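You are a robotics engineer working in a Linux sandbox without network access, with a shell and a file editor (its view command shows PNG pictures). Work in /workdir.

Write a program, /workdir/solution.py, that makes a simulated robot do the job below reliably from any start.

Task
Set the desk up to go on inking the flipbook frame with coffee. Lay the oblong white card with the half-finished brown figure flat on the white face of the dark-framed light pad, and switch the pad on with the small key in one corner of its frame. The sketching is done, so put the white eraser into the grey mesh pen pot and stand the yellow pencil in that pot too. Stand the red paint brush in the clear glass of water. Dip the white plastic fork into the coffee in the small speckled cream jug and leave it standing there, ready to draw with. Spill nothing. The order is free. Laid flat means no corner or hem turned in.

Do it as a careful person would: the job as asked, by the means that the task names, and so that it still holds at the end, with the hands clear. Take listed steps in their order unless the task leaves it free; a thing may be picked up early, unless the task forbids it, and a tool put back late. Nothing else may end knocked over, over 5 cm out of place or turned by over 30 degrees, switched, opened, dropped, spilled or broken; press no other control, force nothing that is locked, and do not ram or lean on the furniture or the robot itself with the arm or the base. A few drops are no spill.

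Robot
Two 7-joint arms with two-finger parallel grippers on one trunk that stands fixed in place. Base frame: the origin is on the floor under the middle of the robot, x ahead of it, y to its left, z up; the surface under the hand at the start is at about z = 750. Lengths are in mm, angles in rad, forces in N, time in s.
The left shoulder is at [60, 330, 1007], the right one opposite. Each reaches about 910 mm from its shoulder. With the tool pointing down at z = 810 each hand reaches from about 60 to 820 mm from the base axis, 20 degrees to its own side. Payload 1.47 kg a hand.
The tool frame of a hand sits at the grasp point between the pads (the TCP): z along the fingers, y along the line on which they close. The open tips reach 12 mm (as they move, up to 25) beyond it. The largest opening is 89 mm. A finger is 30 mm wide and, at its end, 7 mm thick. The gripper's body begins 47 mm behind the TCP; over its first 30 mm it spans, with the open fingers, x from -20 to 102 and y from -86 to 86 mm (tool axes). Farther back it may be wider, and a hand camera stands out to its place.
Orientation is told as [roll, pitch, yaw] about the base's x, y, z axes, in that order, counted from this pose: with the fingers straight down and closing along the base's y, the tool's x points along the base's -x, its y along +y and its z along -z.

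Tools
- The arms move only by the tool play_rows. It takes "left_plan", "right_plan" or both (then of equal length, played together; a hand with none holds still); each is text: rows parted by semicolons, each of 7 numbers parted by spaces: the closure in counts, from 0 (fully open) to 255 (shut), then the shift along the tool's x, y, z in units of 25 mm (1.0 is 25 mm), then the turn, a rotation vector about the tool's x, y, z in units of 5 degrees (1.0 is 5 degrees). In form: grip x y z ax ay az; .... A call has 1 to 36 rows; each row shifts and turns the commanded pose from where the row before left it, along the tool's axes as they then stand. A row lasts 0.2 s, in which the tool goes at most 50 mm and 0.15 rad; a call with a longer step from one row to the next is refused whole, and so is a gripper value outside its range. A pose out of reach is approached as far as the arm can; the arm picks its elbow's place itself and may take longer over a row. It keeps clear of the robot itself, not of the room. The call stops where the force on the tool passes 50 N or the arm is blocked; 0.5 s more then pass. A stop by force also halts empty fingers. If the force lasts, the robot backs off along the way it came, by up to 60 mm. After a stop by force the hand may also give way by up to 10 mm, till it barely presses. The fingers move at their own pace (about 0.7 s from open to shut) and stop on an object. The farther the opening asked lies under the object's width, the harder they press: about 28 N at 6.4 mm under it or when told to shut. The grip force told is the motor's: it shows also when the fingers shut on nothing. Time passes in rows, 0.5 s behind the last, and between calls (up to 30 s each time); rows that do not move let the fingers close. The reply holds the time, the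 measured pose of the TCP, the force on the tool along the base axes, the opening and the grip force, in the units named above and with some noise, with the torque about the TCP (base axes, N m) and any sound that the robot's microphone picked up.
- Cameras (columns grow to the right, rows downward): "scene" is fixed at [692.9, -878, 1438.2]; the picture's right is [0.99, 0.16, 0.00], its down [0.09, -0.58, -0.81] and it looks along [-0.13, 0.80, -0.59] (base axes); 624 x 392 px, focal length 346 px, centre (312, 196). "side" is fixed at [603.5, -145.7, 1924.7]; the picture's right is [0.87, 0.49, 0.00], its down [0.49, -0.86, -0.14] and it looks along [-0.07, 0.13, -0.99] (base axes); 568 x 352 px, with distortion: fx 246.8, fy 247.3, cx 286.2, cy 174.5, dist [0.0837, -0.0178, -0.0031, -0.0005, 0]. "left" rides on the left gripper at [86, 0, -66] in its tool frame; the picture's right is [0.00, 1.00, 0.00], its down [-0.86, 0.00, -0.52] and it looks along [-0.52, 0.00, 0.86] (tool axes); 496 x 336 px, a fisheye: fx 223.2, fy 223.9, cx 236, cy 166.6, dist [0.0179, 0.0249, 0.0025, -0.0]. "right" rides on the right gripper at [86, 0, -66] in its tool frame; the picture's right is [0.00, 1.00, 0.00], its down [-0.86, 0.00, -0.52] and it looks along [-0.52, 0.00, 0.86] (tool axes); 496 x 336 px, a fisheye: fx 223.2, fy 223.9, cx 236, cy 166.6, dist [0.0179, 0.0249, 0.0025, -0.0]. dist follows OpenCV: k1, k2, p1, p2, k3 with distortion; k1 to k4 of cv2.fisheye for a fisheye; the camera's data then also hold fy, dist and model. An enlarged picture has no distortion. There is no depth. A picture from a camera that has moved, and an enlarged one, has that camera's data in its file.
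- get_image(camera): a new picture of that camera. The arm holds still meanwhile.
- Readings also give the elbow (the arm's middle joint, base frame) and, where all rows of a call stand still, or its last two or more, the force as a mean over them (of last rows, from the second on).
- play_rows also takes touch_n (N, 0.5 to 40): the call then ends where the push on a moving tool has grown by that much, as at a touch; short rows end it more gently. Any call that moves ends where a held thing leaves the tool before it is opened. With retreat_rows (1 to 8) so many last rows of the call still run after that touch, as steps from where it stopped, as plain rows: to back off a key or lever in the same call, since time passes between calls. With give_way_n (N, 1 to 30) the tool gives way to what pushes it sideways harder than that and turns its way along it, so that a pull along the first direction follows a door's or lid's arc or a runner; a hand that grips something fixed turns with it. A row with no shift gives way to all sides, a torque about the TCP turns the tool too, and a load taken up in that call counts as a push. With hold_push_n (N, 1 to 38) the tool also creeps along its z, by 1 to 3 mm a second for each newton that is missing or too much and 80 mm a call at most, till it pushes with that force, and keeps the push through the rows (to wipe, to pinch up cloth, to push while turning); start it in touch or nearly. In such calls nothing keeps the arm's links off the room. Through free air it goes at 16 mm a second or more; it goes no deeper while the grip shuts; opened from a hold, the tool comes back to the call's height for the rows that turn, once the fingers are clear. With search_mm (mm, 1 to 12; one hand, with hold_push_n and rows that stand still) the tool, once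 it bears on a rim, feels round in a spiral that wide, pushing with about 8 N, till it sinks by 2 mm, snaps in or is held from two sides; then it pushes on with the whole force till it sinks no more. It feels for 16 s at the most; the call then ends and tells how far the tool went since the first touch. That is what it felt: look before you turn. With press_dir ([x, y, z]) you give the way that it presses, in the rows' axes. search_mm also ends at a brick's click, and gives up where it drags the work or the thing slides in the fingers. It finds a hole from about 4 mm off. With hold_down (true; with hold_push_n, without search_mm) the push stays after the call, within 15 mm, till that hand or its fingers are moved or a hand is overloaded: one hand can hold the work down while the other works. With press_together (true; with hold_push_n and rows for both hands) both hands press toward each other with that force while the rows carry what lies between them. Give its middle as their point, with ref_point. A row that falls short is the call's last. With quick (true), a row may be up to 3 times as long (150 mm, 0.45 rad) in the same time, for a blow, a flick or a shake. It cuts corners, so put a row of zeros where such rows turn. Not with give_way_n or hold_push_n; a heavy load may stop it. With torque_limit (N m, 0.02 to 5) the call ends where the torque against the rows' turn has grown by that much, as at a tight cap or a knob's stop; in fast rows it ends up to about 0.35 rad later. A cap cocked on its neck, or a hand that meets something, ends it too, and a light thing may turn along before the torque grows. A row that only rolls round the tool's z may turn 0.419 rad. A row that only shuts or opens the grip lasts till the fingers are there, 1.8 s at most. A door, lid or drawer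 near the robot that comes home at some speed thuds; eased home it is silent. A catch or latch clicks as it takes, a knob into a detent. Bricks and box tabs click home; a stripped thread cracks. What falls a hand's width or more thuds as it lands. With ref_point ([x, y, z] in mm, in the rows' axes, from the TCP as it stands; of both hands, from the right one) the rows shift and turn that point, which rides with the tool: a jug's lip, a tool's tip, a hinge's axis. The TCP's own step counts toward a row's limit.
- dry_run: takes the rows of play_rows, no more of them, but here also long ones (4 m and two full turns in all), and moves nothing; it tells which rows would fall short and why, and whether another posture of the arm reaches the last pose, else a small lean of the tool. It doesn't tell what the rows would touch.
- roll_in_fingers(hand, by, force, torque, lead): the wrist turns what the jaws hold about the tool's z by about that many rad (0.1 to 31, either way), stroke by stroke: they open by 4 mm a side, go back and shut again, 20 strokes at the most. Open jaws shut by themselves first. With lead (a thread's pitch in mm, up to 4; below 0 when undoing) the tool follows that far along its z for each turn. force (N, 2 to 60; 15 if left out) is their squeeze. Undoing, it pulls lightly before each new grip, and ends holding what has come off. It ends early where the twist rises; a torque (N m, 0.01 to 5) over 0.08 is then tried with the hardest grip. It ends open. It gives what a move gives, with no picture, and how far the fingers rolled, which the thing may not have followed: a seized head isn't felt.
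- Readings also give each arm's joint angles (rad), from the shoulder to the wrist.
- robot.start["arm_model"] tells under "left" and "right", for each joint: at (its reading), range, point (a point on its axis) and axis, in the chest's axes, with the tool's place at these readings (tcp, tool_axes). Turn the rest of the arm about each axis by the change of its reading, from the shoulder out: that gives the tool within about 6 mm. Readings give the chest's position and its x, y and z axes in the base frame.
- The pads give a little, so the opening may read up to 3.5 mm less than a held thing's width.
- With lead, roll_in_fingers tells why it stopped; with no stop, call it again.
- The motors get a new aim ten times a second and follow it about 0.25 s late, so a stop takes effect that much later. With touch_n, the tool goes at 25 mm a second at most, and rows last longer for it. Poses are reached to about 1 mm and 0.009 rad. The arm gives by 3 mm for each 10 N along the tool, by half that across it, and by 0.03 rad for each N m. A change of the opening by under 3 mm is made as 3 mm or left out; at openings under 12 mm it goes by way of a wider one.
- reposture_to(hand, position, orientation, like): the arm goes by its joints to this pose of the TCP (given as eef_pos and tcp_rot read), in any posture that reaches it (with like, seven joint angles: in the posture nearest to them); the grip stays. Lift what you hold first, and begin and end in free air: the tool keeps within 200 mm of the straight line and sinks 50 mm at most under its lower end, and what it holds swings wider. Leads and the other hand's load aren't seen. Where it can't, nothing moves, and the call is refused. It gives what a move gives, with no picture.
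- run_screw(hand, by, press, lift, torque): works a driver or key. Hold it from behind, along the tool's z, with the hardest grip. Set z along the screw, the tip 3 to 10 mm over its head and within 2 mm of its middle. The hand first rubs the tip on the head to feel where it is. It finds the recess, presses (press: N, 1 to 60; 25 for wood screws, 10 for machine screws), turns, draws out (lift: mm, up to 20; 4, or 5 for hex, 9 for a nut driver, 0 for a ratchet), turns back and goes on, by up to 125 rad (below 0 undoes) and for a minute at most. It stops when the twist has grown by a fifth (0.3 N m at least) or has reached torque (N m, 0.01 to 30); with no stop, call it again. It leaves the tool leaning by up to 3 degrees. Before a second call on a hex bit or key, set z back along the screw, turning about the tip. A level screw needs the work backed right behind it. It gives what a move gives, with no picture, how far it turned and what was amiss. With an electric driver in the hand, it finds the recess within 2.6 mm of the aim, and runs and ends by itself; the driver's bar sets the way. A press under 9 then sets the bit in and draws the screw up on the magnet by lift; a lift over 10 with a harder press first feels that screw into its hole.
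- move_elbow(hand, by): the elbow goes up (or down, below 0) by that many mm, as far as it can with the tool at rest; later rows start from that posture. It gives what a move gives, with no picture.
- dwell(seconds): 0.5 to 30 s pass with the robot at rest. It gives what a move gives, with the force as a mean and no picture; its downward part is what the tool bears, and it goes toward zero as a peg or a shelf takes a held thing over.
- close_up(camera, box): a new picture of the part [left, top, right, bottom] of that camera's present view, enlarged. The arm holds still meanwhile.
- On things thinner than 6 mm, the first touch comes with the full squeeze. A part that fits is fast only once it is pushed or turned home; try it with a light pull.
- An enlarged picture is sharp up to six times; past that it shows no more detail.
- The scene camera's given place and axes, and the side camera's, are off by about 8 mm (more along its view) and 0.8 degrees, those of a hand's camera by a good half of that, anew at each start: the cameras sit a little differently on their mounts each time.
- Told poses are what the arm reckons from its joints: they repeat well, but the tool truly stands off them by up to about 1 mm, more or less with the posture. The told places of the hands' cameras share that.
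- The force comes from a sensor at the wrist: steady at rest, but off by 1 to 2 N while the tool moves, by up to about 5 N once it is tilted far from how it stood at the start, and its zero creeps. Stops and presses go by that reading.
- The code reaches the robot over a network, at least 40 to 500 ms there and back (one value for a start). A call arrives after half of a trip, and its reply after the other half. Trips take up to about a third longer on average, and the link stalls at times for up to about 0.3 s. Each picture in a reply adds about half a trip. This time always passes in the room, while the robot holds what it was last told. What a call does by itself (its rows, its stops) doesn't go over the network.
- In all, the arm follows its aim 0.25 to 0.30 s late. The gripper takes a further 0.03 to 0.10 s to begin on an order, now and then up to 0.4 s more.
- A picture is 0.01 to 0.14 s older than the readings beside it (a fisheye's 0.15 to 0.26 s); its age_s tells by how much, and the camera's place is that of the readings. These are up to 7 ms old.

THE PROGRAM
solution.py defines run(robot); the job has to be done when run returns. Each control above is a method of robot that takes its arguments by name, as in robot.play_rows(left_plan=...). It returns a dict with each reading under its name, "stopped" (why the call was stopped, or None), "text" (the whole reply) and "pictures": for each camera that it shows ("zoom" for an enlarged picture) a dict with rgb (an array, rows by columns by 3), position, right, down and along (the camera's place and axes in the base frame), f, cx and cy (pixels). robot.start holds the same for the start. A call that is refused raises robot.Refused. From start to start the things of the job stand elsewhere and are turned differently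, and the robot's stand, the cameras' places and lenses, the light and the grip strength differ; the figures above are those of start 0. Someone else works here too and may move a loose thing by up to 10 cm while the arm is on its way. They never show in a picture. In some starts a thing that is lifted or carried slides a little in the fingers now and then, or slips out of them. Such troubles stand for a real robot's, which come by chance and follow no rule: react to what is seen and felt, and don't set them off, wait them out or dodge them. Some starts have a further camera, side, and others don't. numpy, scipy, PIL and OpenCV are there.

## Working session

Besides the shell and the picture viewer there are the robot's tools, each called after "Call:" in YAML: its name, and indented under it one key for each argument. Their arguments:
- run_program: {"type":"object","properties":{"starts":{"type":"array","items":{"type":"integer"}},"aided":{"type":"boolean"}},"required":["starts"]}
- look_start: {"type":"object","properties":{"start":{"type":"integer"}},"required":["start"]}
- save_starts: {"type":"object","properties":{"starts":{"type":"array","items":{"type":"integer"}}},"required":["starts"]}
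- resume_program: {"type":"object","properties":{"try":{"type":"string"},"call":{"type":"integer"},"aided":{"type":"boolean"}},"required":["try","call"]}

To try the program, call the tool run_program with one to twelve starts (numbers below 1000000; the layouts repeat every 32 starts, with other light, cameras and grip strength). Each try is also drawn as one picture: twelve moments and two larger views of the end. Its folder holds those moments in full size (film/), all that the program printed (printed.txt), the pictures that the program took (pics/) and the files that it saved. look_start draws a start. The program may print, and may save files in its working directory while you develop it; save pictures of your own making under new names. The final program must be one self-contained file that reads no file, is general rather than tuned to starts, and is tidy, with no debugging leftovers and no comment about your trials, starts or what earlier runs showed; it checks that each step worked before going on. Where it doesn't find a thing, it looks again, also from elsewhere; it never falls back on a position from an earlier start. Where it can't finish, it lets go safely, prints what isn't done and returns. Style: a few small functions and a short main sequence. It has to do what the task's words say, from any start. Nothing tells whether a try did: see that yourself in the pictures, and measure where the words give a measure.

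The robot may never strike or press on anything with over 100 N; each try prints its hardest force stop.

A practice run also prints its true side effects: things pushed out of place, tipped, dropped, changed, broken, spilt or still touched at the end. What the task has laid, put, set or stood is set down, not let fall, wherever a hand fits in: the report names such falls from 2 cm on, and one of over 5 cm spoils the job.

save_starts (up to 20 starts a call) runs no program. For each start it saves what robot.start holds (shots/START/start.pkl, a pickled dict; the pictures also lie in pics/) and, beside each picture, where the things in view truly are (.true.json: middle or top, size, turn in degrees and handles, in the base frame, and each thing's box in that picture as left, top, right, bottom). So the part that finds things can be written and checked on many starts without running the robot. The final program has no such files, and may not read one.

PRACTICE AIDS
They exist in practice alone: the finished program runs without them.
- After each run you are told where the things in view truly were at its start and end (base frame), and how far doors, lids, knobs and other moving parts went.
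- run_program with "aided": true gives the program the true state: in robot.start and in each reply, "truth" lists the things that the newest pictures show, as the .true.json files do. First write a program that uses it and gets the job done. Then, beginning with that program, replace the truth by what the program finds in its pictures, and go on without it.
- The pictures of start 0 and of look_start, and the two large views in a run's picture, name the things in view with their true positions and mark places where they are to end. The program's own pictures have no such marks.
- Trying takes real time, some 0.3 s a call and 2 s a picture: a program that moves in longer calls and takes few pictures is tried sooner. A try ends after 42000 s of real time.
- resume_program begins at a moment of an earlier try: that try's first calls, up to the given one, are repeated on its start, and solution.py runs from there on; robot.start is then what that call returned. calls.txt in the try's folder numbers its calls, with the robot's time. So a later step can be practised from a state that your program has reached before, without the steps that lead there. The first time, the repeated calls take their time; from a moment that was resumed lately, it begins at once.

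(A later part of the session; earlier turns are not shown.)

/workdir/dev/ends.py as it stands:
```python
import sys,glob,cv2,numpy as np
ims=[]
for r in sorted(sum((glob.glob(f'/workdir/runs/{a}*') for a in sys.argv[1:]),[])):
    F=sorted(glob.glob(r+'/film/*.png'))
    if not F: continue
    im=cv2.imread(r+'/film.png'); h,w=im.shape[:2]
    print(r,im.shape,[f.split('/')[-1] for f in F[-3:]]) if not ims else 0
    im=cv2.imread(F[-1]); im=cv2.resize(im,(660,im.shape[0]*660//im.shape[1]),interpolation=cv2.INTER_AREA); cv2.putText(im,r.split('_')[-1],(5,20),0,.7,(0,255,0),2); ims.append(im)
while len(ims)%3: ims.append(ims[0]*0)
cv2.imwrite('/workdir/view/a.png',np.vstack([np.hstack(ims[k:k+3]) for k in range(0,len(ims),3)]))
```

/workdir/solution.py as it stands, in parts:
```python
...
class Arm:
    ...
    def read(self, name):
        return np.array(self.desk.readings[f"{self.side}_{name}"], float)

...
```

Call:
run_program:
  starts: [200,203,213,222,231,255]

```text
start 200: the program ran to its end; ended at 576 s after 332 calls; force stops 0; side effects: none; picture: runs/046_start200/film.png
truly, at the start (base frame, mm): half-inked card middle [660.0, -70.0, 750.0], its own corners [[612.0, 6.0, 750.0], [612.0, -146.0, 750.0], [708.0, -146.0, 750.0], [708.0, 6.0, 750.0]], 100% lying open; light pad face top [725.0, 170.0, 759.0], turned -90.0 degrees; eraser middle [451.0, -49.0, 755.0], turned -102.0 degrees; pen pot middle [400.0, 410.0, 799.0], turned 31.0 degrees; pencil middle [404.0, -177.0, 754.0], turned -175.0 degrees; paint brush middle [757.0, -471.0, 753.0], turned -15.0 degrees; rinsing glass middle [424.0, -617.0, 796.0], turned -44.0 degrees; stained plastic fork middle [600.0, -132.0, 756.0], turned -156.0 degrees; small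 coffee jug middle [804.0, -184.0, 790.0], turned -88.0 degrees
truly, at the end (base frame, mm): half-inked card middle [727.0, 173.0, 759.0], its own corners [[679.0, 249.0, 759.0], [679.0, 96.0, 759.0], [776.0, 97.0, 759.0], [775.0, 249.0, 759.0]], 100% lying open; light pad face top [725.0, 170.0, 759.0], turned -90.0 degrees; light pad power key middle [803.0, 67.0, 759.0], slid to -0.0 (shut 0.0, open 2.0); eraser middle [404.0, 417.0, 759.0], turned -121.0 degrees; pen pot middle [399.0, 410.0, 799.0], turned 31.0 degrees; pencil middle [414.0, 420.0, 828.0], turned -153.0 degrees; paint brush middle [446.0, -603.0, 834.0], turned 33.0 degrees; rinsing glass middle [424.0, -617.0, 796.0], turned -44.0 degrees; stained plastic fork middle [820.0, -178.0, 822.0], turned -29.0 degrees; small coffee jug middle [804.0, -184.0, 790.0], turned -88.0 degrees
truly, parts that move: lens flap turns from 0 (shut) to 150 (open) degrees: 0 at the start, 0 to 0 on the way, 0 at the end; shutter button slides from 0 (shut) to 3 (open) mm: -0 at the start, -0 to -0 on the way, -0 at the end; camera power dial turns from 0 (shut) to 60 (open) degrees: 0 at the start, 0 to 0 on the way, 0 at the end; camera carriage slides from -160 (shut) to 40 (open) mm: -0.1 at the start, -0.1 to -0.1 on the way, -0.1 at the end; light pad power key slides from 0 (shut) to 2 (open) mm: -0 at the start, -0 to 0.9 on the way, -0 at the end; key lamp switch turns from -8 (shut) to 8 (open) degrees: 8 at the start, 8 to 8 on the way, 8 at the end; green clip tab turns from 0 (shut) to 32 (open) degrees: -0 at the start, -0 to -0 on the way, -0 at the end; dial turns from 0 (shut) to 355 (open) degrees: 0 at the start, 0 to 0 on the way, 0 at the end
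Setback: stopped in row 21 (left hand): the held thing left the tool; the commanded pose is now the measured one
Setback: stopped in row 1 (left hand): the held thing left the tool; the commanded pose is now the measured one

start 203: the program ran to its end; ended at 499 s after 291 calls; force stops 0; side effects: none; picture: runs/046_start203/film.png
truly, at the start (base frame, mm): half-inked card middle [710.0, -72.0, 750.0], its own corners [[660.0, 3.0, 750.0], [664.0, -149.0, 750.0], [760.0, -147.0, 750.0], [757.0, 6.0, 750.0]], 100% lying open; light pad face top [775.0, 170.0, 759.0], turned -90.0 degrees; eraser middle [634.0, -114.0, 755.0], turned -71.0 degrees; pen pot middle [695.0, 359.0, 799.0], turned -46.0 degrees; pencil middle [600.0, -18.0, 754.0], turned 10.0 degrees; paint brush middle [796.0, -412.0, 753.0], turned -157.0 degrees; rinsing glass middle [726.0, -278.0, 796.0], turned -2.0 degrees; stained plastic fork middle [582.0, -366.0, 756.0], turned -86.0 degrees; small coffee jug middle [841.0, -149.0, 790.0], turned -143.0 degrees
truly, at the end (base frame, mm): half-inked card middle [776.0, 171.0, 759.0], its own corners [[728.0, 247.0, 759.0], [728.0, 95.0, 759.0], [824.0, 95.0, 759.0], [824.0, 247.0, 759.0]], 100% lying open; light pad face top [775.0, 170.0, 759.0], turned -90.0 degrees; light pad power key middle [853.0, 67.0, 759.0], slid to -0.0 (shut 0.0, open 2.0); eraser middle [692.0, 370.0, 771.0], turned -85.0 degrees; pen pot middle [693.0, 359.0, 799.0], turned -45.0 degrees; pencil middle [704.0, 345.0, 828.0], turned 147.0 degrees; paint brush middle [740.0, -300.0, 834.0], turned -59.0 degrees; rinsing glass middle [726.0, -278.0, 796.0], turned -2.0 degrees; stained plastic fork middle [872.0, -140.0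, 822.0], turned -1.0 degrees; small coffee jug middle [841.0, -149.0, 790.0], turned -143.0 degrees
truly, parts that move: lens flap turns from 0 (shut) to 150 (open) degrees: 0 at the start, 0 to 0 on the way, 0 at the end; shutter button slides from 0 (shut) to 3 (open) mm: -0 at the start, -0 to -0 on the way, -0 at the end; camera power dial turns from 0 (shut) to 60 (open) degrees: 0 at the start, 0 to 0 on the way, 0 at the end; camera carriage slides from -160 (shut) to 40 (open) mm: -0.1 at the start, -0.1 to -0.1 on the way, -0.1 at the end; light pad power key slides from 0 (shut) to 2 (open) mm: -0 at the start, -0 to 1 on the way, -0 at the end; key lamp switch turns from -8 (shut) to 8 (open) degrees: 8 at the start, 8 to 8 on the way, 8 at the end; green clip tab turns from 0 (shut) to 32 (open) degrees: -0 at the start, -0 to -0 on the way, -0 at the end; dial turns from 0 (shut) to 355 (open) degrees: 0 at the start, 0 to 0 on the way, 0 at the end

start 213: the program ran to its end; ended at 586 s after 316 calls; force stops 0; side effects: none; picture: runs/046_start213/film.png
truly, at the start (base frame, mm): half-inked card middle [710.0, -20.0, 750.0], its own corners [[662.0, 56.0, 750.0], [662.0, -96.0, 750.0], [758.0, -96.0, 750.0], [758.0, 56.0, 750.0]], 100% lying open; light pad face top [775.0, 220.0, 759.0], turned -90.0 degrees; eraser middle [633.0, 123.0, 755.0], turned 160.0 degrees; pen pot middle [565.0, 297.0, 799.0], turned -7.0 degrees; pencil middle [591.0, 193.0, 754.0], turned -177.0 degrees; paint brush middle [692.0, -211.0, 753.0], turned 86.0 degrees; rinsing glass middle [558.0, -551.0, 796.0], turned -6.0 degrees; stained plastic fork middle [477.0, -289.0, 756.0], turned -112.0 degrees; small coffee jug middle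 [933.0, -326.0, 790.0], turned 88.0 degrees
truly, at the end (base frame, mm): half-inked card middle [777.0, 219.0, 759.0], its own corners [[724.0, 293.0, 759.0], [733.0, 140.0, 759.0], [829.0, 146.0, 759.0], [820.0, 298.0, 759.0]], 100% lying open; light pad face top [775.0, 220.0, 759.0], turned -90.0 degrees; light pad power key middle [853.0, 117.0, 759.0], slid to -0.0 (shut 0.0, open 2.0); eraser middle [560.0, 305.0, 759.0], turned 114.0 degrees; pen pot middle [564.0, 297.0, 799.0], turned -8.0 degrees; pencil middle [574.0, 283.0, 826.0], turned -86.0 degrees; paint brush middle [554.0, -525.0, 834.0], turned 93.0 degrees; rinsing glass middle [558.0, -551.0, 796.0], turned -6.0 degrees; stained plastic fork middle [922.0, -333.0, 825.0], turned 141.0 degrees; small coffee jug middle [933.0, -327.0, 790.0], turned 88.0 degrees
truly, parts that move: light pad power key slides from 0 (shut) to 2 (open) mm: -0 at the start, -0 to 0.8 on the way, -0 at the end; lens flap turns from 0 (shut) to 150 (open) degrees: 0 at the start, 0 to 0 on the way, 0 at the end; camera power dial turns from 0 (shut) to 60 (open) degrees: 0 at the start, 0 to 0 on the way, 0 at the end; camera carriage slides from -160 (shut) to 40 (open) mm: -0.1 at the start, -0.1 to -0.1 on the way, -0.1 at the end; key lamp switch turns from -8 (shut) to 8 (open) degrees: 8 at the start, 8 to 8 on the way, 8 at the end; dial turns from 0 (shut) to 355 (open) degrees: 0 at the start, 0 to 0 on the way, 0 at the end; green clip tab turns from 0 (shut) to 32 (open) degrees: -0 at the start, -0 to -0 on the way, -0 at the end
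Setback: stopped in row 6 (left hand): the held thing left the tool; the commanded pose is now the measured one

start 222: the program ran to its end; ended at 607 s after 354 calls; force stops 0; side effects: none; picture: runs/046_start222/film.png
truly, at the start (base frame, mm): half-inked card middle [660.0, 30.0, 750.0], its own corners [[612.0, 106.0, 750.0], [612.0, -46.0, 750.0], [708.0, -46.0, 750.0], [708.0, 106.0, 750.0]], 100% lying open; light pad face top [725.0, 270.0, 759.0], turned -90.0 degrees; eraser middle [492.0, 45.0, 755.0], turned -36.0 degrees; pen pot middle [563.0, 315.0, 799.0], turned 84.0 degrees; pencil middle [779.0, -28.0, 754.0], turned -50.0 degrees; paint brush middle [727.0, -400.0, 753.0], turned 49.0 degrees; rinsing glass middle [523.0, -397.0, 796.0], turned -100.0 degrees; stained plastic fork middle [789.0, -201.0, 756.0], turned -42.0 degrees; small coffee jug middle [662.0, -190.0, 790.0], turned -119.0 degrees
truly, at the end (base frame, mm): half-inked card middle [724.0, 269.0, 759.0], its own corners [[673.0, 343.0, 759.0], [679.0, 190.0, 759.0], [775.0, 194.0, 759.0], [769.0, 347.0, 759.0]], 100% lying open; light pad face top [725.0, 270.0, 759.0], turned -90.0 degrees; light pad power key middle [803.0, 167.0, 759.0], slid to -0.0 (shut 0.0, open 2.0); eraser middle [570.0, 312.0, 759.0], turned -34.0 degrees; pen pot middle [562.0, 314.0, 799.0], turned 83.0 degrees; pencil middle [564.0, 331.0, 828.0], turned -94.0 degrees; paint brush middle [527.0, -371.0, 834.0], turned 87.0 degrees; rinsing glass middle [523.0, -397.0, 796.0], turned -100.0 degrees; stained plastic fork middle [685.0, -187.0, 822.0], turned -32.0 degrees; small coffee jug middle [662.0, -190.0, 790.0], turned -119.0 degrees
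truly, parts that move: lens flap turns from 0 (shut) to 150 (open) degrees: 0 at the start, 0 to 0 on the way, 0 at the end; camera power dial turns from 0 (shut) to 60 (open) degrees: 0 at the start, 0 to 0 on the way, 0 at the end; camera carriage slides from -160 (shut) to 40 (open) mm: -0.1 at the start, -0.1 to -0.1 on the way, -0.1 at the end; light pad power key slides from 0 (shut) to 2 (open) mm: -0 at the start, -0 to 1 on the way, -0 at the end; key lamp switch turns from -8 (shut) to 8 (open) degrees: 8 at the start, 8 to 8 on the way, 8 at the end; green clip tab turns from 0 (shut) to 32 (open) degrees: -0 at the start, -0 to -0 on the way, -0 at the end; desk fan speed dial turns from 0 (shut) to 120 (open) degrees: 0 at the start, 0 to 0 on the way, 0 at the end; desk fan vanes turns from 0 (shut) to 180 (open) degrees: 0 at the start, 0 to 0 on the way, 0 at the end
Setback: the eraser is no longer where it was

start 231: the program ran to its end; ended at 508 s after 310 calls; force stops 0; side effects: none; picture: runs/046_start231/film.png
truly, at the start (base frame, mm): half-inked card middle [660.0, -20.0, 750.0], its own corners [[612.0, 56.0, 750.0], [612.0, -96.0, 750.0], [708.0, -96.0, 750.0], [708.0, 56.0, 750.0]], 100% lying open; light pad face top [725.0, 220.0, 759.0], turned -90.0 degrees; eraser middle [561.0, -152.0, 755.0], turned 58.0 degrees; pen pot middle [466.0, 322.0, 799.0], turned 20.0 degrees; pencil middle [379.0, -125.0, 754.0], turned -129.0 degrees; paint brush middle [830.0, -317.0, 753.0], turned -166.0 degrees; rinsing glass middle [554.0, -507.0, 796.0], turned -94.0 degrees; stained plastic fork middle [550.0, -349.0, 756.0], turned 174.0 degrees; small coffee jug middle [792.0, -107.0, 790.0], turned 172.0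 degrees; light pad middle [725.0, 220.0, 754.0], turned -90.0 degrees
truly, at the end (base frame, mm): half-inked card middle [727.0, 221.0, 759.0], its own corners [[678.0, 297.0, 759.0], [679.0, 144.0, 759.0], [775.0, 145.0, 759.0], [775.0, 297.0, 759.0]], 100% lying open; light pad face top [725.0, 220.0, 759.0], turned -90.0 degrees; light pad power key middle [803.0, 117.0, 759.0], slid to -0.0 (shut 0.0, open 2.0); eraser middle [459.0, 328.0, 759.0], turned -57.0 degrees; pen pot middle [465.0, 320.0, 799.0], turned 19.0 degrees; pencil middle [470.0, 337.0, 828.0], turned -122.0 degrees; paint brush middle [551.0, -534.0, 834.0], turned -89.0 degrees; rinsing glass middle [554.0, -507.0, 796.0], turned -94.0 degrees; stained plastic fork middle [813.0, -92.0, 822.0], turned 63.0 degrees; small coffee jug middle [791.0, -108.0, 790.0], turned 172.0 degrees
truly, parts that move: lens flap turns from 0 (shut) to 150 (open) degrees: 0 at the start, 0 to 0 on the way, 0 at the end; camera power dial turns from 0 (shut) to 60 (open) degrees: 0 at the start, 0 to 0 on the way, 0 at the end; camera carriage slides from -160 (shut) to 40 (open) mm: -0.1 at the start, -0.1 to -0.1 on the way, -0.1 at the end; light pad power key slides from 0 (shut) to 2 (open) mm: -0 at the start, -0 to 0.9 on the way, -0 at the end; key lamp switch turns from -8 (shut) to 8 (open) degrees: 8 at the start, 8 to 8 on the way, 8 at the end; green clip tab turns from 0 (shut) to 32 (open) degrees: -0 at the start, -0 to -0 on the way, -0 at the end; dial turns from 0 (shut) to 355 (open) degrees: 0 at the start, 0 to 0 on the way, 0 at the end
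Setback: stopped in row 28 (left hand): the held thing left the tool; the commanded pose is now the measured one
Setback: stopped in row 5 (right hand): the held thing left the tool; the commanded pose is now the measured one
Setback: stopped in row 24 (left hand): the held thing left the tool; the commanded pose is now the measured one

start 255: the program ran to its end; ended at 717 s after 377 calls; force stops 0; side effects: none; picture: runs/046_start255/film.png
truly, at the start (base frame, mm): half-inked card middle [510.0, 30.0, 750.0], its own corners [[462.0, 106.0, 750.0], [462.0, -46.0, 750.0], [558.0, -46.0, 750.0], [558.0, 106.0, 750.0]], 100% lying open; light pad face top [575.0, 270.0, 759.0], turned -90.0 degrees; eraser middle [336.0, -174.0, 755.0], turned 53.0 degrees; pen pot middle [262.0, 269.0, 799.0], turned 32.0 degrees; pencil middle [429.0, -90.0, 754.0], turned -161.0 degrees; paint brush middle [913.0, -289.0, 753.0], turned -1.0 degrees; rinsing glass middle [263.0, -434.0, 796.0], turned -77.0 degrees; stained plastic fork middle [228.0, -62.0, 756.0], turned 102.0 degrees; small coffee jug middle [442.0, -254.0, 790.0], turned 37.0 degrees; light pad middle [575.0, 270.0, 754.0], turned -90.0 degrees
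truly, at the end (base frame, mm): half-inked card middle [575.0, 270.0, 759.0], its own corners [[528.0, 347.0, 759.0], [526.0, 194.0, 759.0], [622.0, 193.0, 759.0], [625.0, 345.0, 759.0]], 100% lying open; light pad face top [575.0, 270.0, 759.0], turned -90.0 degrees; light pad power key middle [653.0, 167.0, 759.0], slid to -0.0 (shut 0.0, open 2.0); eraser middle [263.0, 277.0, 759.0], turned 80.0 degrees; pen pot middle [261.0, 268.0, 799.0], turned 32.0 degrees; pencil middle [264.0, 283.0, 826.0], turned 75.0 degrees; paint brush middle [246.0, -455.0, 834.0], turned -119.0 degrees; rinsing glass middle [263.0, -434.0, 796.0], turned -77.0 degrees; stained plastic fork middle [429.0, -244.0, 822.0], turned 91.0 degrees; small coffee jug middle [442.0, -254.0, 790.0], turned 37.0 degrees; lens flap middle [717.0, 550.0, 1081.0], turned to 0.0 degrees (shut 0.0, open 150.0); shutter button middle [722.0, 522.0, 1159.0], slid to -0.0 (shut 0.0, open 3.0); camera power dial middle [722.0, 578.0, 1165.0], turned to 0.0 degrees (shut 0.0, open 60.0); camera carriage middle [758.0, 549.0, 1131.0], slid to -0.1 (shut -160.0, open 40.0); paper napkin middle [520.0, -600.0, 750.0], its own corners [[443.0, -550.0, 750.0], [470.0, -677.0, 750.0], [597.0, -650.0, 751.0], [570.0, -523.0, 751.0]], 100% lying open
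truly, parts that move: light pad power key slides from 0 (shut) to 2 (open) mm: -0 at the start, -0 to 0.9 on the way, -0 at the end; lens flap turns from 0 (shut) to 150 (open) degrees: 0 at the start, 0 to 0 on the way, 0 at the end; shutter button slides from 0 (shut) to 3 (open) mm: -0 at the start, -0 to -0 on the way, -0 at the end; camera carriage slides from -160 (shut) to 40 (open) mm: -0.1 at the start, -0.1 to -0.1 on the way, -0.1 at the end; camera power dial turns from 0 (shut) to 60 (open) degrees: 0 at the start, 0 to 0 on the way, 0 at the end; key lamp switch turns from -8 (shut) to 8 (open) degrees: 8 at the start, 8 to 8 on the way, 8 at the end; green clip tab turns from 0 (shut) to 32 (open) degrees: -0 at the start, -0 to -0 on the way, -0 at the end; desk fan vanes turns from 0 (shut) to 180 (open) degrees: 0 at the start, 0 to 0 on the way, 0 at the end
Setback: stopped in row 33 (left hand): the held thing left the tool; the commanded pose is now the measured one
Setback: stopped in row 21 (right hand): the held thing left the tool; the commanded pose is now the measured one
```

```bash
cd /workdir; cmp solution.py /tmp/sol_045.py; python dev/ends.py 046
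```

```text
/workdir/runs/046_start200 (1000, 1280, 3) ['09_383s.png', '10_479s.png', '11_576s.png']
```

View /workdir/view/a.png

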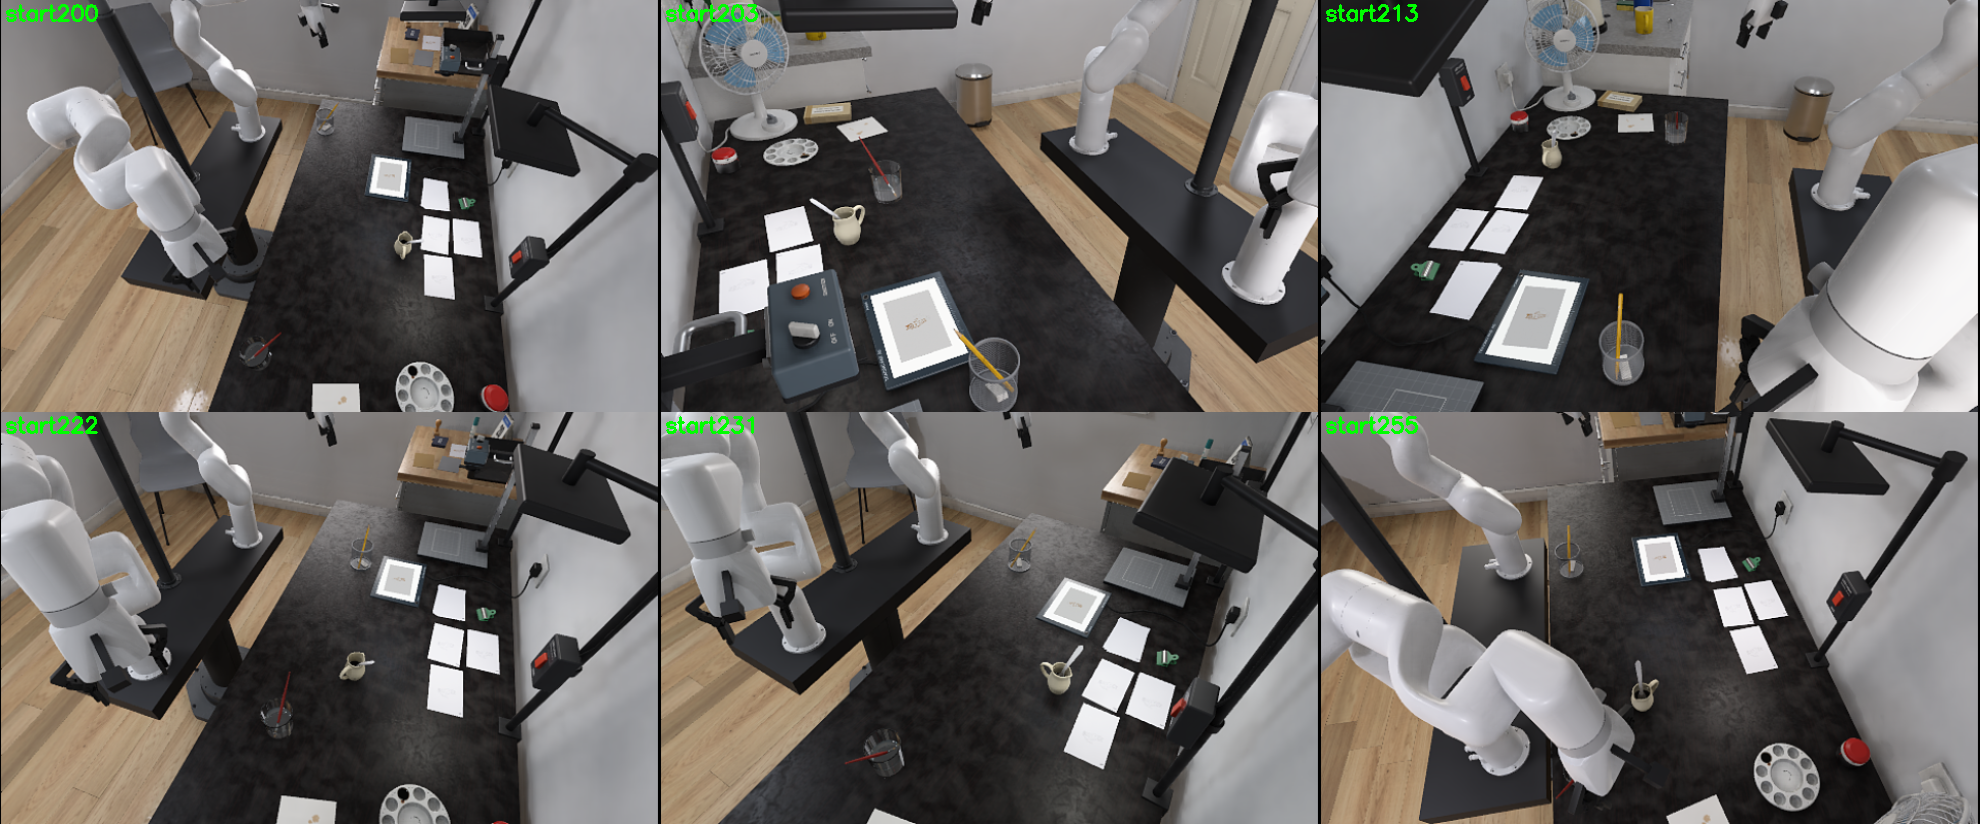

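Call:
run_program:
  starts: [301,324,345,371,402,444]

```text
start 301: the program ran to its end; ended at 661 s after 341 calls; force stops 0; side effects: none; picture: runs/047_start301/film.png
truly, at the start (base frame, mm): half-inked card middle [610.0, -20.0, 750.0], its own corners [[562.0, 56.0, 750.0], [562.0, -96.0, 750.0], [658.0, -96.0, 750.0], [658.0, 56.0, 750.0]], 100% lying open; light pad face top [675.0, 220.0, 759.0], turned -90.0 degrees; eraser middle [512.0, -121.0, 755.0], turned -37.0 degrees; pen pot middle [541.0, 42.0, 799.0], turned -101.0 degrees; pencil middle [363.0, 50.0, 754.0], turned 101.0 degrees; paint brush middle [680.0, -465.0, 753.0], turned 119.0 degrees; rinsing glass middle [361.0, -202.0, 796.0], turned 106.0 degrees; stained plastic fork middle [735.0, -24.0, 756.0], turned 67.0 degrees; small coffee jug middle [606.0, -285.0, 790.0], turned 34.0 degrees
truly, at the end (base frame, mm): half-inked card middle [674.0, 221.0, 759.0], its own corners [[626.0, 297.0, 759.0], [625.0, 145.0, 759.0], [721.0, 144.0, 759.0], [723.0, 296.0, 759.0]], 100% lying open; light pad face top [675.0, 220.0, 759.0], turned -90.0 degrees; light pad power key middle [753.0, 117.0, 759.0], slid to -0.0 (shut 0.0, open 2.0); eraser middle [501.0, 51.0, 759.0], turned -20.0 degrees; pen pot middle [509.0, 49.0, 799.0], turned -101.0 degrees; pencil middle [503.0, 63.0, 825.0], turned 107.0 degrees; paint brush middle [360.0, -176.0, 834.0], turned 92.0 degrees; rinsing glass middle [361.0, -202.0, 796.0], turned 106.0 degrees; stained plastic fork middle [594.0, -274.0, 822.0], turned 90.0 degrees; small coffee jug middle [606.0, -285.0, 790.0], turned 34.0 degrees
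truly, parts that move: lens flap turns from 0 (shut) to 150 (open) degrees: 0 at the start, 0 to 0 on the way, 0 at the end; camera carriage slides from -160 (shut) to 40 (open) mm: -0.1 at the start, -0.1 to -0.1 on the way, -0.1 at the end; light pad power key slides from 0 (shut) to 2 (open) mm: -0 at the start, -0 to 0.9 on the way, -0 at the end; key lamp switch turns from -8 (shut) to 8 (open) degrees: 8 at the start, 8 to 8 on the way, 8 at the end; green clip tab turns from 0 (shut) to 32 (open) degrees: -0 at the start, -0 to -0 on the way, -0 at the end; desk fan speed dial turns from 0 (shut) to 120 (open) degrees: 0 at the start, 0 to 0 on the way, 0 at the end; desk fan vanes turns from 0 (shut) to 180 (open) degrees: 0 at the start, 0 to 0 on the way, 0 at the end; dial turns from 0 (shut) to 355 (open) degrees: 0 at the start, 0 to 0 on the way, 0 at the end

start 324: the program ran to its end; ended at 447 s after 259 calls; force stops 0; side effects: none; picture: runs/047_start324/film.png
truly, at the start (base frame, mm): half-inked card middle [710.0, -20.0, 750.0], its own corners [[662.0, 56.0, 750.0], [662.0, -96.0, 750.0], [758.0, -96.0, 750.0], [758.0, 56.0, 750.0]], 100% lying open; light pad face top [775.0, 220.0, 759.0], turned -90.0 degrees; eraser middle [647.0, -128.0, 755.0], turned -150.0 degrees; pen pot middle [558.0, 458.0, 799.0], turned -1.0 degrees; pencil middle [443.0, 176.0, 754.0], turned -127.0 degrees; paint brush middle [708.0, -280.0, 753.0], turned 178.0 degrees; rinsing glass middle [560.0, -558.0, 796.0], turned -148.0 degrees; stained plastic fork middle [442.0, -247.0, 756.0], turned 151.0 degrees; small coffee jug middle [811.0, 16.0, 790.0], turned 79.0 degrees
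truly, at the end (base frame, mm): half-inked card middle [778.0, 222.0, 759.0], its own corners [[729.0, 298.0, 759.0], [731.0, 146.0, 759.0], [827.0, 146.0, 759.0], [826.0, 299.0, 759.0]], 100% lying open; light pad face top [775.0, 220.0, 759.0], turned -90.0 degrees; light pad power key middle [853.0, 117.0, 759.0], slid to -0.0 (shut 0.0, open 2.0); eraser middle [553.0, 455.0, 759.0], turned -157.0 degrees; pen pot middle [558.0, 458.0, 799.0], turned -1.0 degrees; pencil middle [565.0, 474.0, 828.0], turned -111.0 degrees; paint brush middle [557.0, -532.0, 834.0], turned 91.0 degrees; rinsing glass middle [560.0, -558.0, 796.0], turned -148.0 degrees; stained plastic fork middle [824.0, -8.0, 822.0], turned -30.0 degrees; small coffee jug middle [811.0, 16.0, 790.0], turned 79.0 degrees
truly, parts that move: lens flap turns from 0 (shut) to 150 (open) degrees: 0 at the start, 0 to 0 on the way, 0 at the end; shutter button slides from 0 (shut) to 3 (open) mm: -0 at the start, -0 to -0 on the way, -0 at the end; camera power dial turns from 0 (shut) to 60 (open) degrees: 0 at the start, 0 to 0 on the way, 0 at the end; camera carriage slides from -160 (shut) to 40 (open) mm: -0.1 at the start, -0.1 to -0.1 on the way, -0.1 at the end; light pad power key slides from 0 (shut) to 2 (open) mm: -0 at the start, -0 to 0.9 on the way, -0 at the end; green clip tab turns from 0 (shut) to 32 (open) degrees: -0 at the start, -0 to -0 on the way, -0 at the end

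start 345: the program ran to its end; ended at 647 s after 337 calls; force stops 0; side effects: none; picture: runs/047_start345/film.png
truly, at the start (base frame, mm): half-inked card middle [660.0, 30.0, 750.0], its own corners [[611.0, 106.0, 750.0], [612.0, -46.0, 750.0], [708.0, -46.0, 750.0], [708.0, 106.0, 750.0]], 100% lying open; light pad face top [725.0, 270.0, 759.0], turned -90.0 degrees; eraser middle [462.0, -118.0, 755.0], turned -150.0 degrees; pen pot middle [543.0, 239.0, 799.0], turned -32.0 degrees; pencil middle [455.0, 19.0, 754.0], turned 78.0 degrees; paint brush middle [669.0, -372.0, 753.0], turned -36.0 degrees; rinsing glass middle [512.0, -515.0, 796.0], turned 3.0 degrees; stained plastic fork middle [714.0, 39.0, 756.0], turned -20.0 degrees; small coffee jug middle [777.0, -124.0, 790.0], turned 63.0 degrees
truly, at the end (base frame, mm): half-inked card middle [723.0, 269.0, 759.0], its own corners [[673.0, 344.0, 759.0], [678.0, 192.0, 759.0], [774.0, 195.0, 759.0], [769.0, 347.0, 759.0]], 100% lying open; light pad face top [725.0, 270.0, 759.0], turned -90.0 degrees; light pad power key middle [803.0, 167.0, 759.0], slid to -0.0 (shut 0.0, open 2.0); eraser middle [535.0, 235.0, 759.0], turned -155.0 degrees; pen pot middle [544.0, 238.0, 799.0], turned -32.0 degrees; pencil middle [544.0, 220.0, 828.0], turned 81.0 degrees; paint brush middle [506.0, -541.0, 835.0], turned -91.0 degrees; rinsing glass middle [512.0, -515.0, 796.0], turned 3.0 degrees; stained plastic fork middle [786.0, -147.0, 822.0], turned -31.0 degrees; small coffee jug middle [777.0, -124.0, 790.0], turned 63.0 degrees
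truly, parts that move: light pad power key slides from 0 (shut) to 2 (open) mm: -0 at the start, -0 to 1 on the way, -0 at the end; lens flap turns from 0 (shut) to 150 (open) degrees: 0 at the start, 0 to 0 on the way, 0 at the end; camera power dial turns from 0 (shut) to 60 (open) degrees: 0 at the start, 0 to 0 on the way, 0 at the end; camera carriage slides from -160 (shut) to 40 (open) mm: -0.1 at the start, -0.1 to -0.1 on the way, -0.1 at the end; key lamp switch turns from -8 (shut) to 8 (open) degrees: 8 at the start, 8 to 8 on the way, 8 at the end; green clip tab turns from 0 (shut) to 32 (open) degrees: -0 at the start, -0 to -0 on the way, -0 at the end; desk fan speed dial turns from 0 (shut) to 120 (open) degrees: 0 at the start, 0 to 0 on the way, 0 at the end; dial turns from 0 (shut) to 355 (open) degrees: 0 at the start, 0 to 0 on the way, 0 at the end

start 371: the program ran to its end; ended at 611 s after 371 calls; force stops 0; side effects: none; picture: runs/047_start371/film.png
truly, at the start (base frame, mm): half-inked card middle [610.0, -70.0, 750.0], its own corners [[562.0, 6.0, 750.0], [562.0, -146.0, 750.0], [658.0, -146.0, 750.0], [658.0, 6.0, 750.0]], 100% lying open; light pad face top [675.0, 170.0, 759.0], turned -90.0 degrees; eraser middle [518.0, -46.0, 755.0], turned -156.0 degrees; pen pot middle [598.0, 384.0, 799.0], turned -9.0 degrees; pencil middle [471.0, 45.0, 754.0], turned 147.0 degrees; paint brush middle [671.0, -476.0, 753.0], turned 70.0 degrees; rinsing glass middle [475.0, -486.0, 796.0], turned 132.0 degrees; stained plastic fork middle [385.0, -304.0, 756.0], turned -6.0 degrees; small coffee jug middle [734.0, -166.0, 790.0], turned -71.0 degrees; light pad middle [675.0, 170.0, 754.0], turned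 -90.0 degrees
truly, at the end (base frame, mm): half-inked card middle [675.0, 169.0, 759.0], its own corners [[628.0, 245.0, 759.0], [626.0, 93.0, 759.0], [722.0, 92.0, 759.0], [724.0, 244.0, 759.0]], 100% lying open; light pad face top [675.0, 170.0, 759.0], turned -90.0 degrees; light pad power key middle [753.0, 67.0, 759.0], slid to -0.0 (shut 0.0, open 2.0); eraser middle [598.0, 392.0, 764.0], turned -84.0 degrees; pen pot middle [598.0, 384.0, 799.0], turned -9.0 degrees; pencil middle [602.0, 399.0, 825.0], turned 96.0 degrees; paint brush middle [478.0, -460.0, 834.0], turned 88.0 degrees; rinsing glass middle [475.0, -486.0, 796.0], turned 132.0 degrees; stained plastic fork middle [745.0, -162.0, 822.0], turned -28.0 degrees; small coffee jug middle [734.0, -166.0, 790.0], turned -71.0 degrees
truly, parts that move: lens flap turns from 0 (shut) to 150 (open) degrees: 0 at the start, 0 to 0 on the way, 0 at the end; shutter button slides from 0 (shut) to 3 (open) mm: -0 at the start, -0 to -0 on the way, -0 at the end; camera power dial turns from 0 (shut) to 60 (open) degrees: 0 at the start, 0 to 0 on the way, 0 at the end; camera carriage slides from -160 (shut) to 40 (open) mm: -0.1 at the start, -0.1 to -0.1 on the way, -0.1 at the end; light pad power key slides from 0 (shut) to 2 (open) mm: -0 at the start, -0 to 0.9 on the way, -0 at the end; key lamp switch turns from -8 (shut) to 8 (open) degrees: 8 at the start, 8 to 8 on the way, 8 at the end; green clip tab turns from 0 (shut) to 32 (open) degrees: -0 at the start, -0 to -0 on the way, -0 at the end; desk fan speed dial turns from 0 (shut) to 120 (open) degrees: 0 at the start, 0 to 0 on the way, 0 at the end
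Setback: stopped in row 24 (left hand): the held thing left the tool; the commanded pose is now the measured one
Setback: stopped in row 11 (right hand): the held thing left the tool; the commanded pose is now the measured one

start 402: the program ran to its end; ended at 604 s after 374 calls; force stops 0; side effects: none; picture: runs/047_start402/film.png
truly, at the start (base frame, mm): half-inked card middle [660.0, -70.0, 750.0], its own corners [[612.0, 6.0, 750.0], [612.0, -146.0, 750.0], [708.0, -146.0, 750.0], [708.0, 6.0, 750.0]], 100% lying open; light pad face top [725.0, 170.0, 759.0], turned -90.0 degrees; eraser middle [383.0, -216.0, 755.0], turned -84.0 degrees; pen pot middle [569.0, 120.0, 799.0], turned -17.0 degrees; pencil middle [469.0, 59.0, 754.0], turned 95.0 degrees; paint brush middle [806.0, -403.0, 753.0], turned -44.0 degrees; rinsing glass middle [567.0, -382.0, 796.0], turned -94.0 degrees; stained plastic fork middle [519.0, -252.0, 756.0], turned -109.0 degrees; small coffee jug middle [776.0, -75.0, 790.0], turned 6.0 degrees
truly, at the end (base frame, mm): half-inked card middle [724.0, 170.0, 759.0], its own corners [[677.0, 247.0, 759.0], [675.0, 94.0, 759.0], [772.0, 93.0, 759.0], [773.0, 246.0, 759.0]], 100% lying open; light pad face top [725.0, 170.0, 759.0], turned -90.0 degrees; light pad power key middle [803.0, 67.0, 759.0], slid to -0.0 (shut 0.0, open 2.0); eraser middle [568.0, 130.0, 759.0], turned -91.0 degrees; pen pot middle [567.0, 120.0, 799.0], turned -16.0 degrees; pencil middle [560.0, 105.0, 828.0], turned 51.0 degrees; paint brush middle [555.0, -405.0, 834.0], turned -119.0 degrees; rinsing glass middle [567.0, -382.0, 796.0], turned -94.0 degrees; stained plastic fork middle [778.0, -86.0,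 822.0], turned -31.0 degrees; small coffee jug middle [776.0, -75.0, 790.0], turned 6.0 degrees
truly, parts that move: lens flap turns from 0 (shut) to 150 (open) degrees: 0 at the start, 0 to 0 on the way, 0 at the end; camera power dial turns from 0 (shut) to 60 (open) degrees: 0 at the start, 0 to 0 on the way, 0 at the end; camera carriage slides from -160 (shut) to 40 (open) mm: -0.1 at the start, -0.1 to -0.1 on the way, -0.1 at the end; light pad power key slides from 0 (shut) to 2 (open) mm: -0 at the start, -0 to 0.9 on the way, -0 at the end; key lamp switch turns from -8 (shut) to 8 (open) degrees: 8 at the start, 8 to 8 on the way, 8 at the end; green clip tab turns from 0 (shut) to 32 (open) degrees: -0 at the start, -0 to -0 on the way, -0 at the end; dial turns from 0 (shut) to 355 (open) degrees: 0 at the start, 0 to 0 on the way, 0 at the end
Setback: stopped in row 9 (left hand): the held thing left the tool; the commanded pose is now the measured one
Setback: stopped in row 18 (left hand): the held thing left the tool; the commanded pose is now the measured one

start 444: the program ran to its end; ended at 611 s after 278 calls; force stops 0; side effects: none; picture: runs/047_start444/film.png
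truly, at the start (base frame, mm): half-inked card middle [710.0, -20.0, 750.0], its own corners [[662.0, 56.0, 750.0], [662.0, -96.0, 750.0], [758.0, -96.0, 750.0], [758.0, 56.0, 750.0]], 100% lying open; light pad face top [775.0, 220.0, 759.0], turned -90.0 degrees; eraser middle [445.0, 123.0, 755.0], turned -92.0 degrees; pen pot middle [519.0, 221.0, 799.0], turned -156.0 degrees; pencil middle [668.0, -208.0, 754.0], turned -80.0 degrees; paint brush middle [844.0, -309.0, 753.0], turned -139.0 degrees; rinsing glass middle [460.0, -214.0, 796.0], turned -96.0 degrees; stained plastic fork middle [458.0, -342.0, 756.0], turned -121.0 degrees; small coffee jug middle [833.0, -5.0, 790.0], turned 147.0 degrees
truly, at the end (base frame, mm): half-inked card middle [774.0, 218.0, 759.0], its own corners [[720.0, 291.0, 759.0], [731.0, 139.0, 759.0], [827.0, 146.0, 759.0], [816.0, 298.0, 759.0]], 100% lying open; light pad face top [775.0, 220.0, 759.0], turned -90.0 degrees; light pad power key middle [853.0, 117.0, 759.0], slid to -0.0 (shut 0.0, open 2.0); eraser middle [517.0, 214.0, 759.0], turned -85.0 degrees; pen pot middle [516.0, 224.0, 799.0], turned -156.0 degrees; pencil middle [512.0, 242.0, 829.0], turned -101.0 degrees; paint brush middle [469.0, -240.0, 834.0], turned -58.0 degrees; rinsing glass middle [460.0, -214.0, 796.0], turned -96.0 degrees; stained plastic fork middle [865.0, -15.0, 822.0], turned 0.0 degrees; small coffee jug middle [833.0, -5.0, 790.0], turned 146.0 degrees
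truly, parts that move: lens flap turns from 0 (shut) to 150 (open) degrees: 0 at the start, 0 to 0 on the way, 0 at the end; camera power dial turns from 0 (shut) to 60 (open) degrees: 0 at the start, 0 to 0 on the way, 0 at the end; camera carriage slides from -160 (shut) to 40 (open) mm: -0.1 at the start, -0.1 to -0.1 on the way, -0.1 at the end; light pad power key slides from 0 (shut) to 2 (open) mm: -0 at the start, -0 to 1 on the way, -0 at the end; green clip tab turns from 0 (shut) to 32 (open) degrees: -0 at the start, -0 to -0 on the way, -0 at the end; key lamp switch turns from -8 (shut) to 8 (open) degrees: 8 at the start, 8 to 8 on the way, 8 at the end; dial turns from 0 (shut) to 355 (open) degrees: 0 at the start, 0 to 0 on the way, 0 at the end
```

```bash
cd /workdir; cmp solution.py /tmp/sol_045.py && cmp solution.py runs/047_start444/solution.py && echo same; grep -nE "open\(|pickle|truth|TODO|debug" solution.py; grep -c "left the tool" runs/04[567]_*/printed.txt; grep -l "Not done" runs/04[567]_*/printed.txt; python - <<'EOF'
import ast,re
s=open('/workdir/solution.py').read(); t=ast.parse(s)
names={n.name for n in ast.walk(t) if isinstance(n,(ast.FunctionDef,ast.ClassDef))}|{x.id for n in t.body if isinstance(n,ast.Assign) for y in n.targets for x in ast.walk(y) if isinstance(x,ast.Name)}|{a.asname or a.name for n in t.body if isinstance(n,(ast.Import,ast.ImportFrom)) for a in n.names}
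print('unused:',[n for n in names if len(re.findall(r'\b'+n+r'\b',s))<2])
EOF
python dev/ends.py 047
```

```text
same
runs/045_start126/printed.txt:0
runs/045_start139/printed.txt:0
runs/046_start200/printed.txt:2
runs/046_start203/printed.txt:0
runs/046_start213/printed.txt:1
runs/046_start222/printed.txt:0
runs/046_start231/printed.txt:3
runs/046_start255/printed.txt:2
runs/047_start301/printed.txt:0
runs/047_start324/printed.txt:0
runs/047_start345/printed.txt:0
runs/047_start371/printed.txt:2
runs/047_start402/printed.txt:2
runs/047_start444/printed.txt:0
unused: []
/workdir/runs/047_start301 (1000, 1280, 3) ['09_435s.png', '10_540s.png', '11_661s.png']
```

View /workdir/view/a.png

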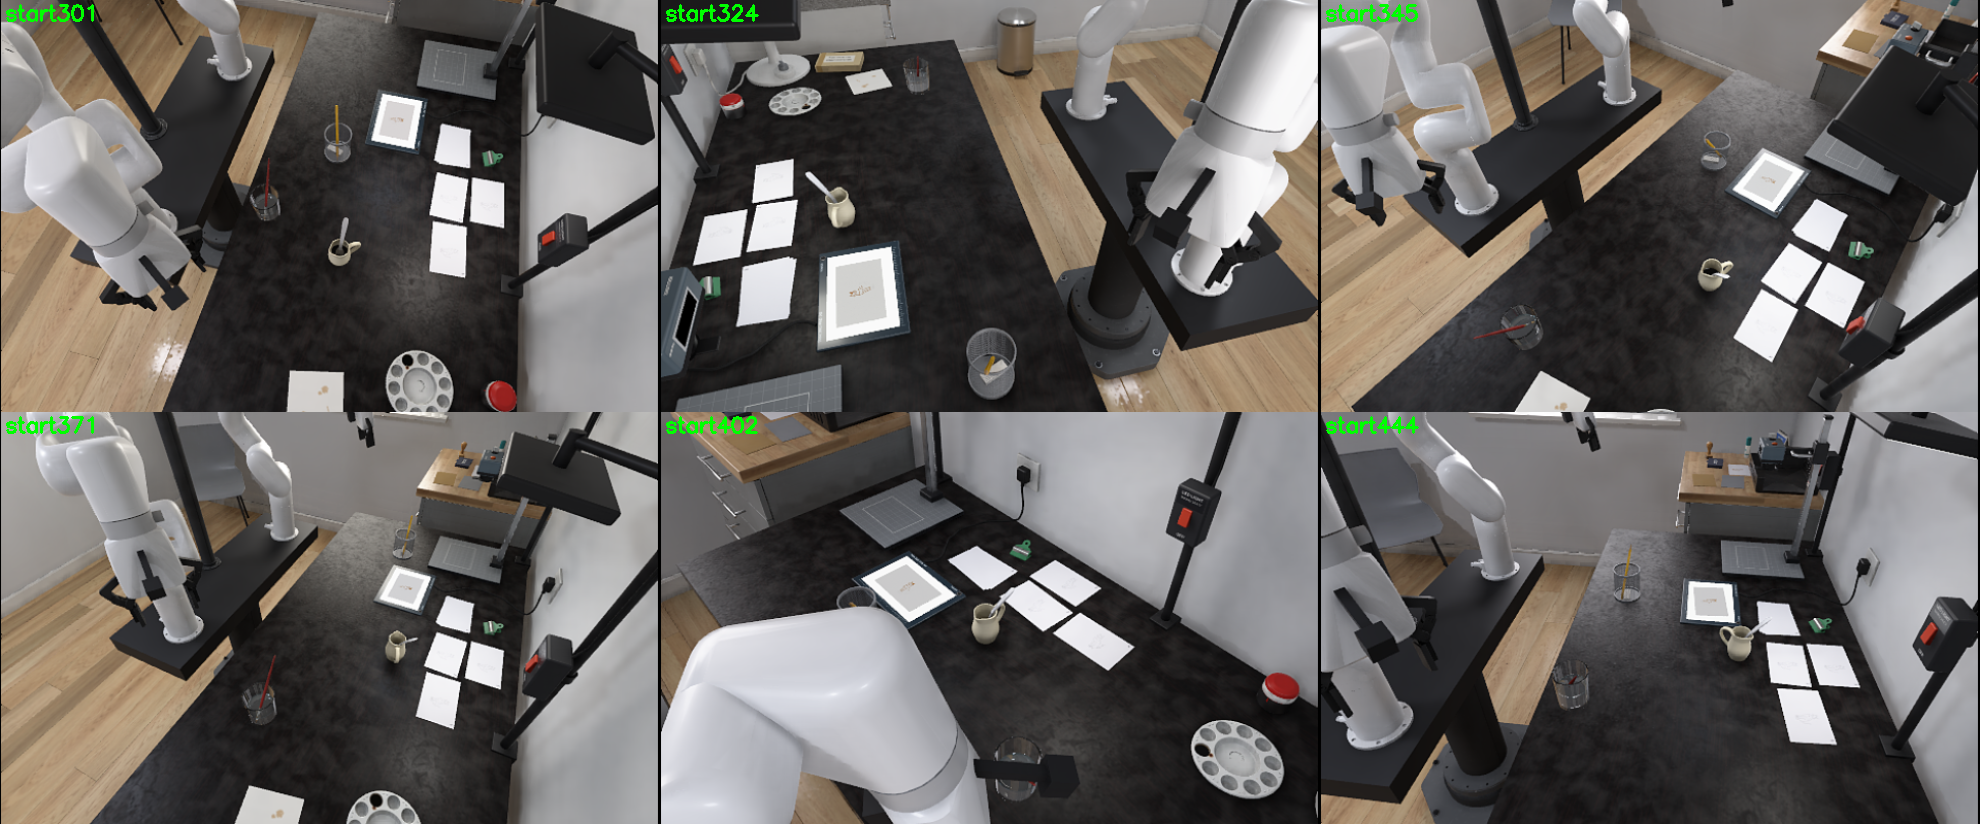

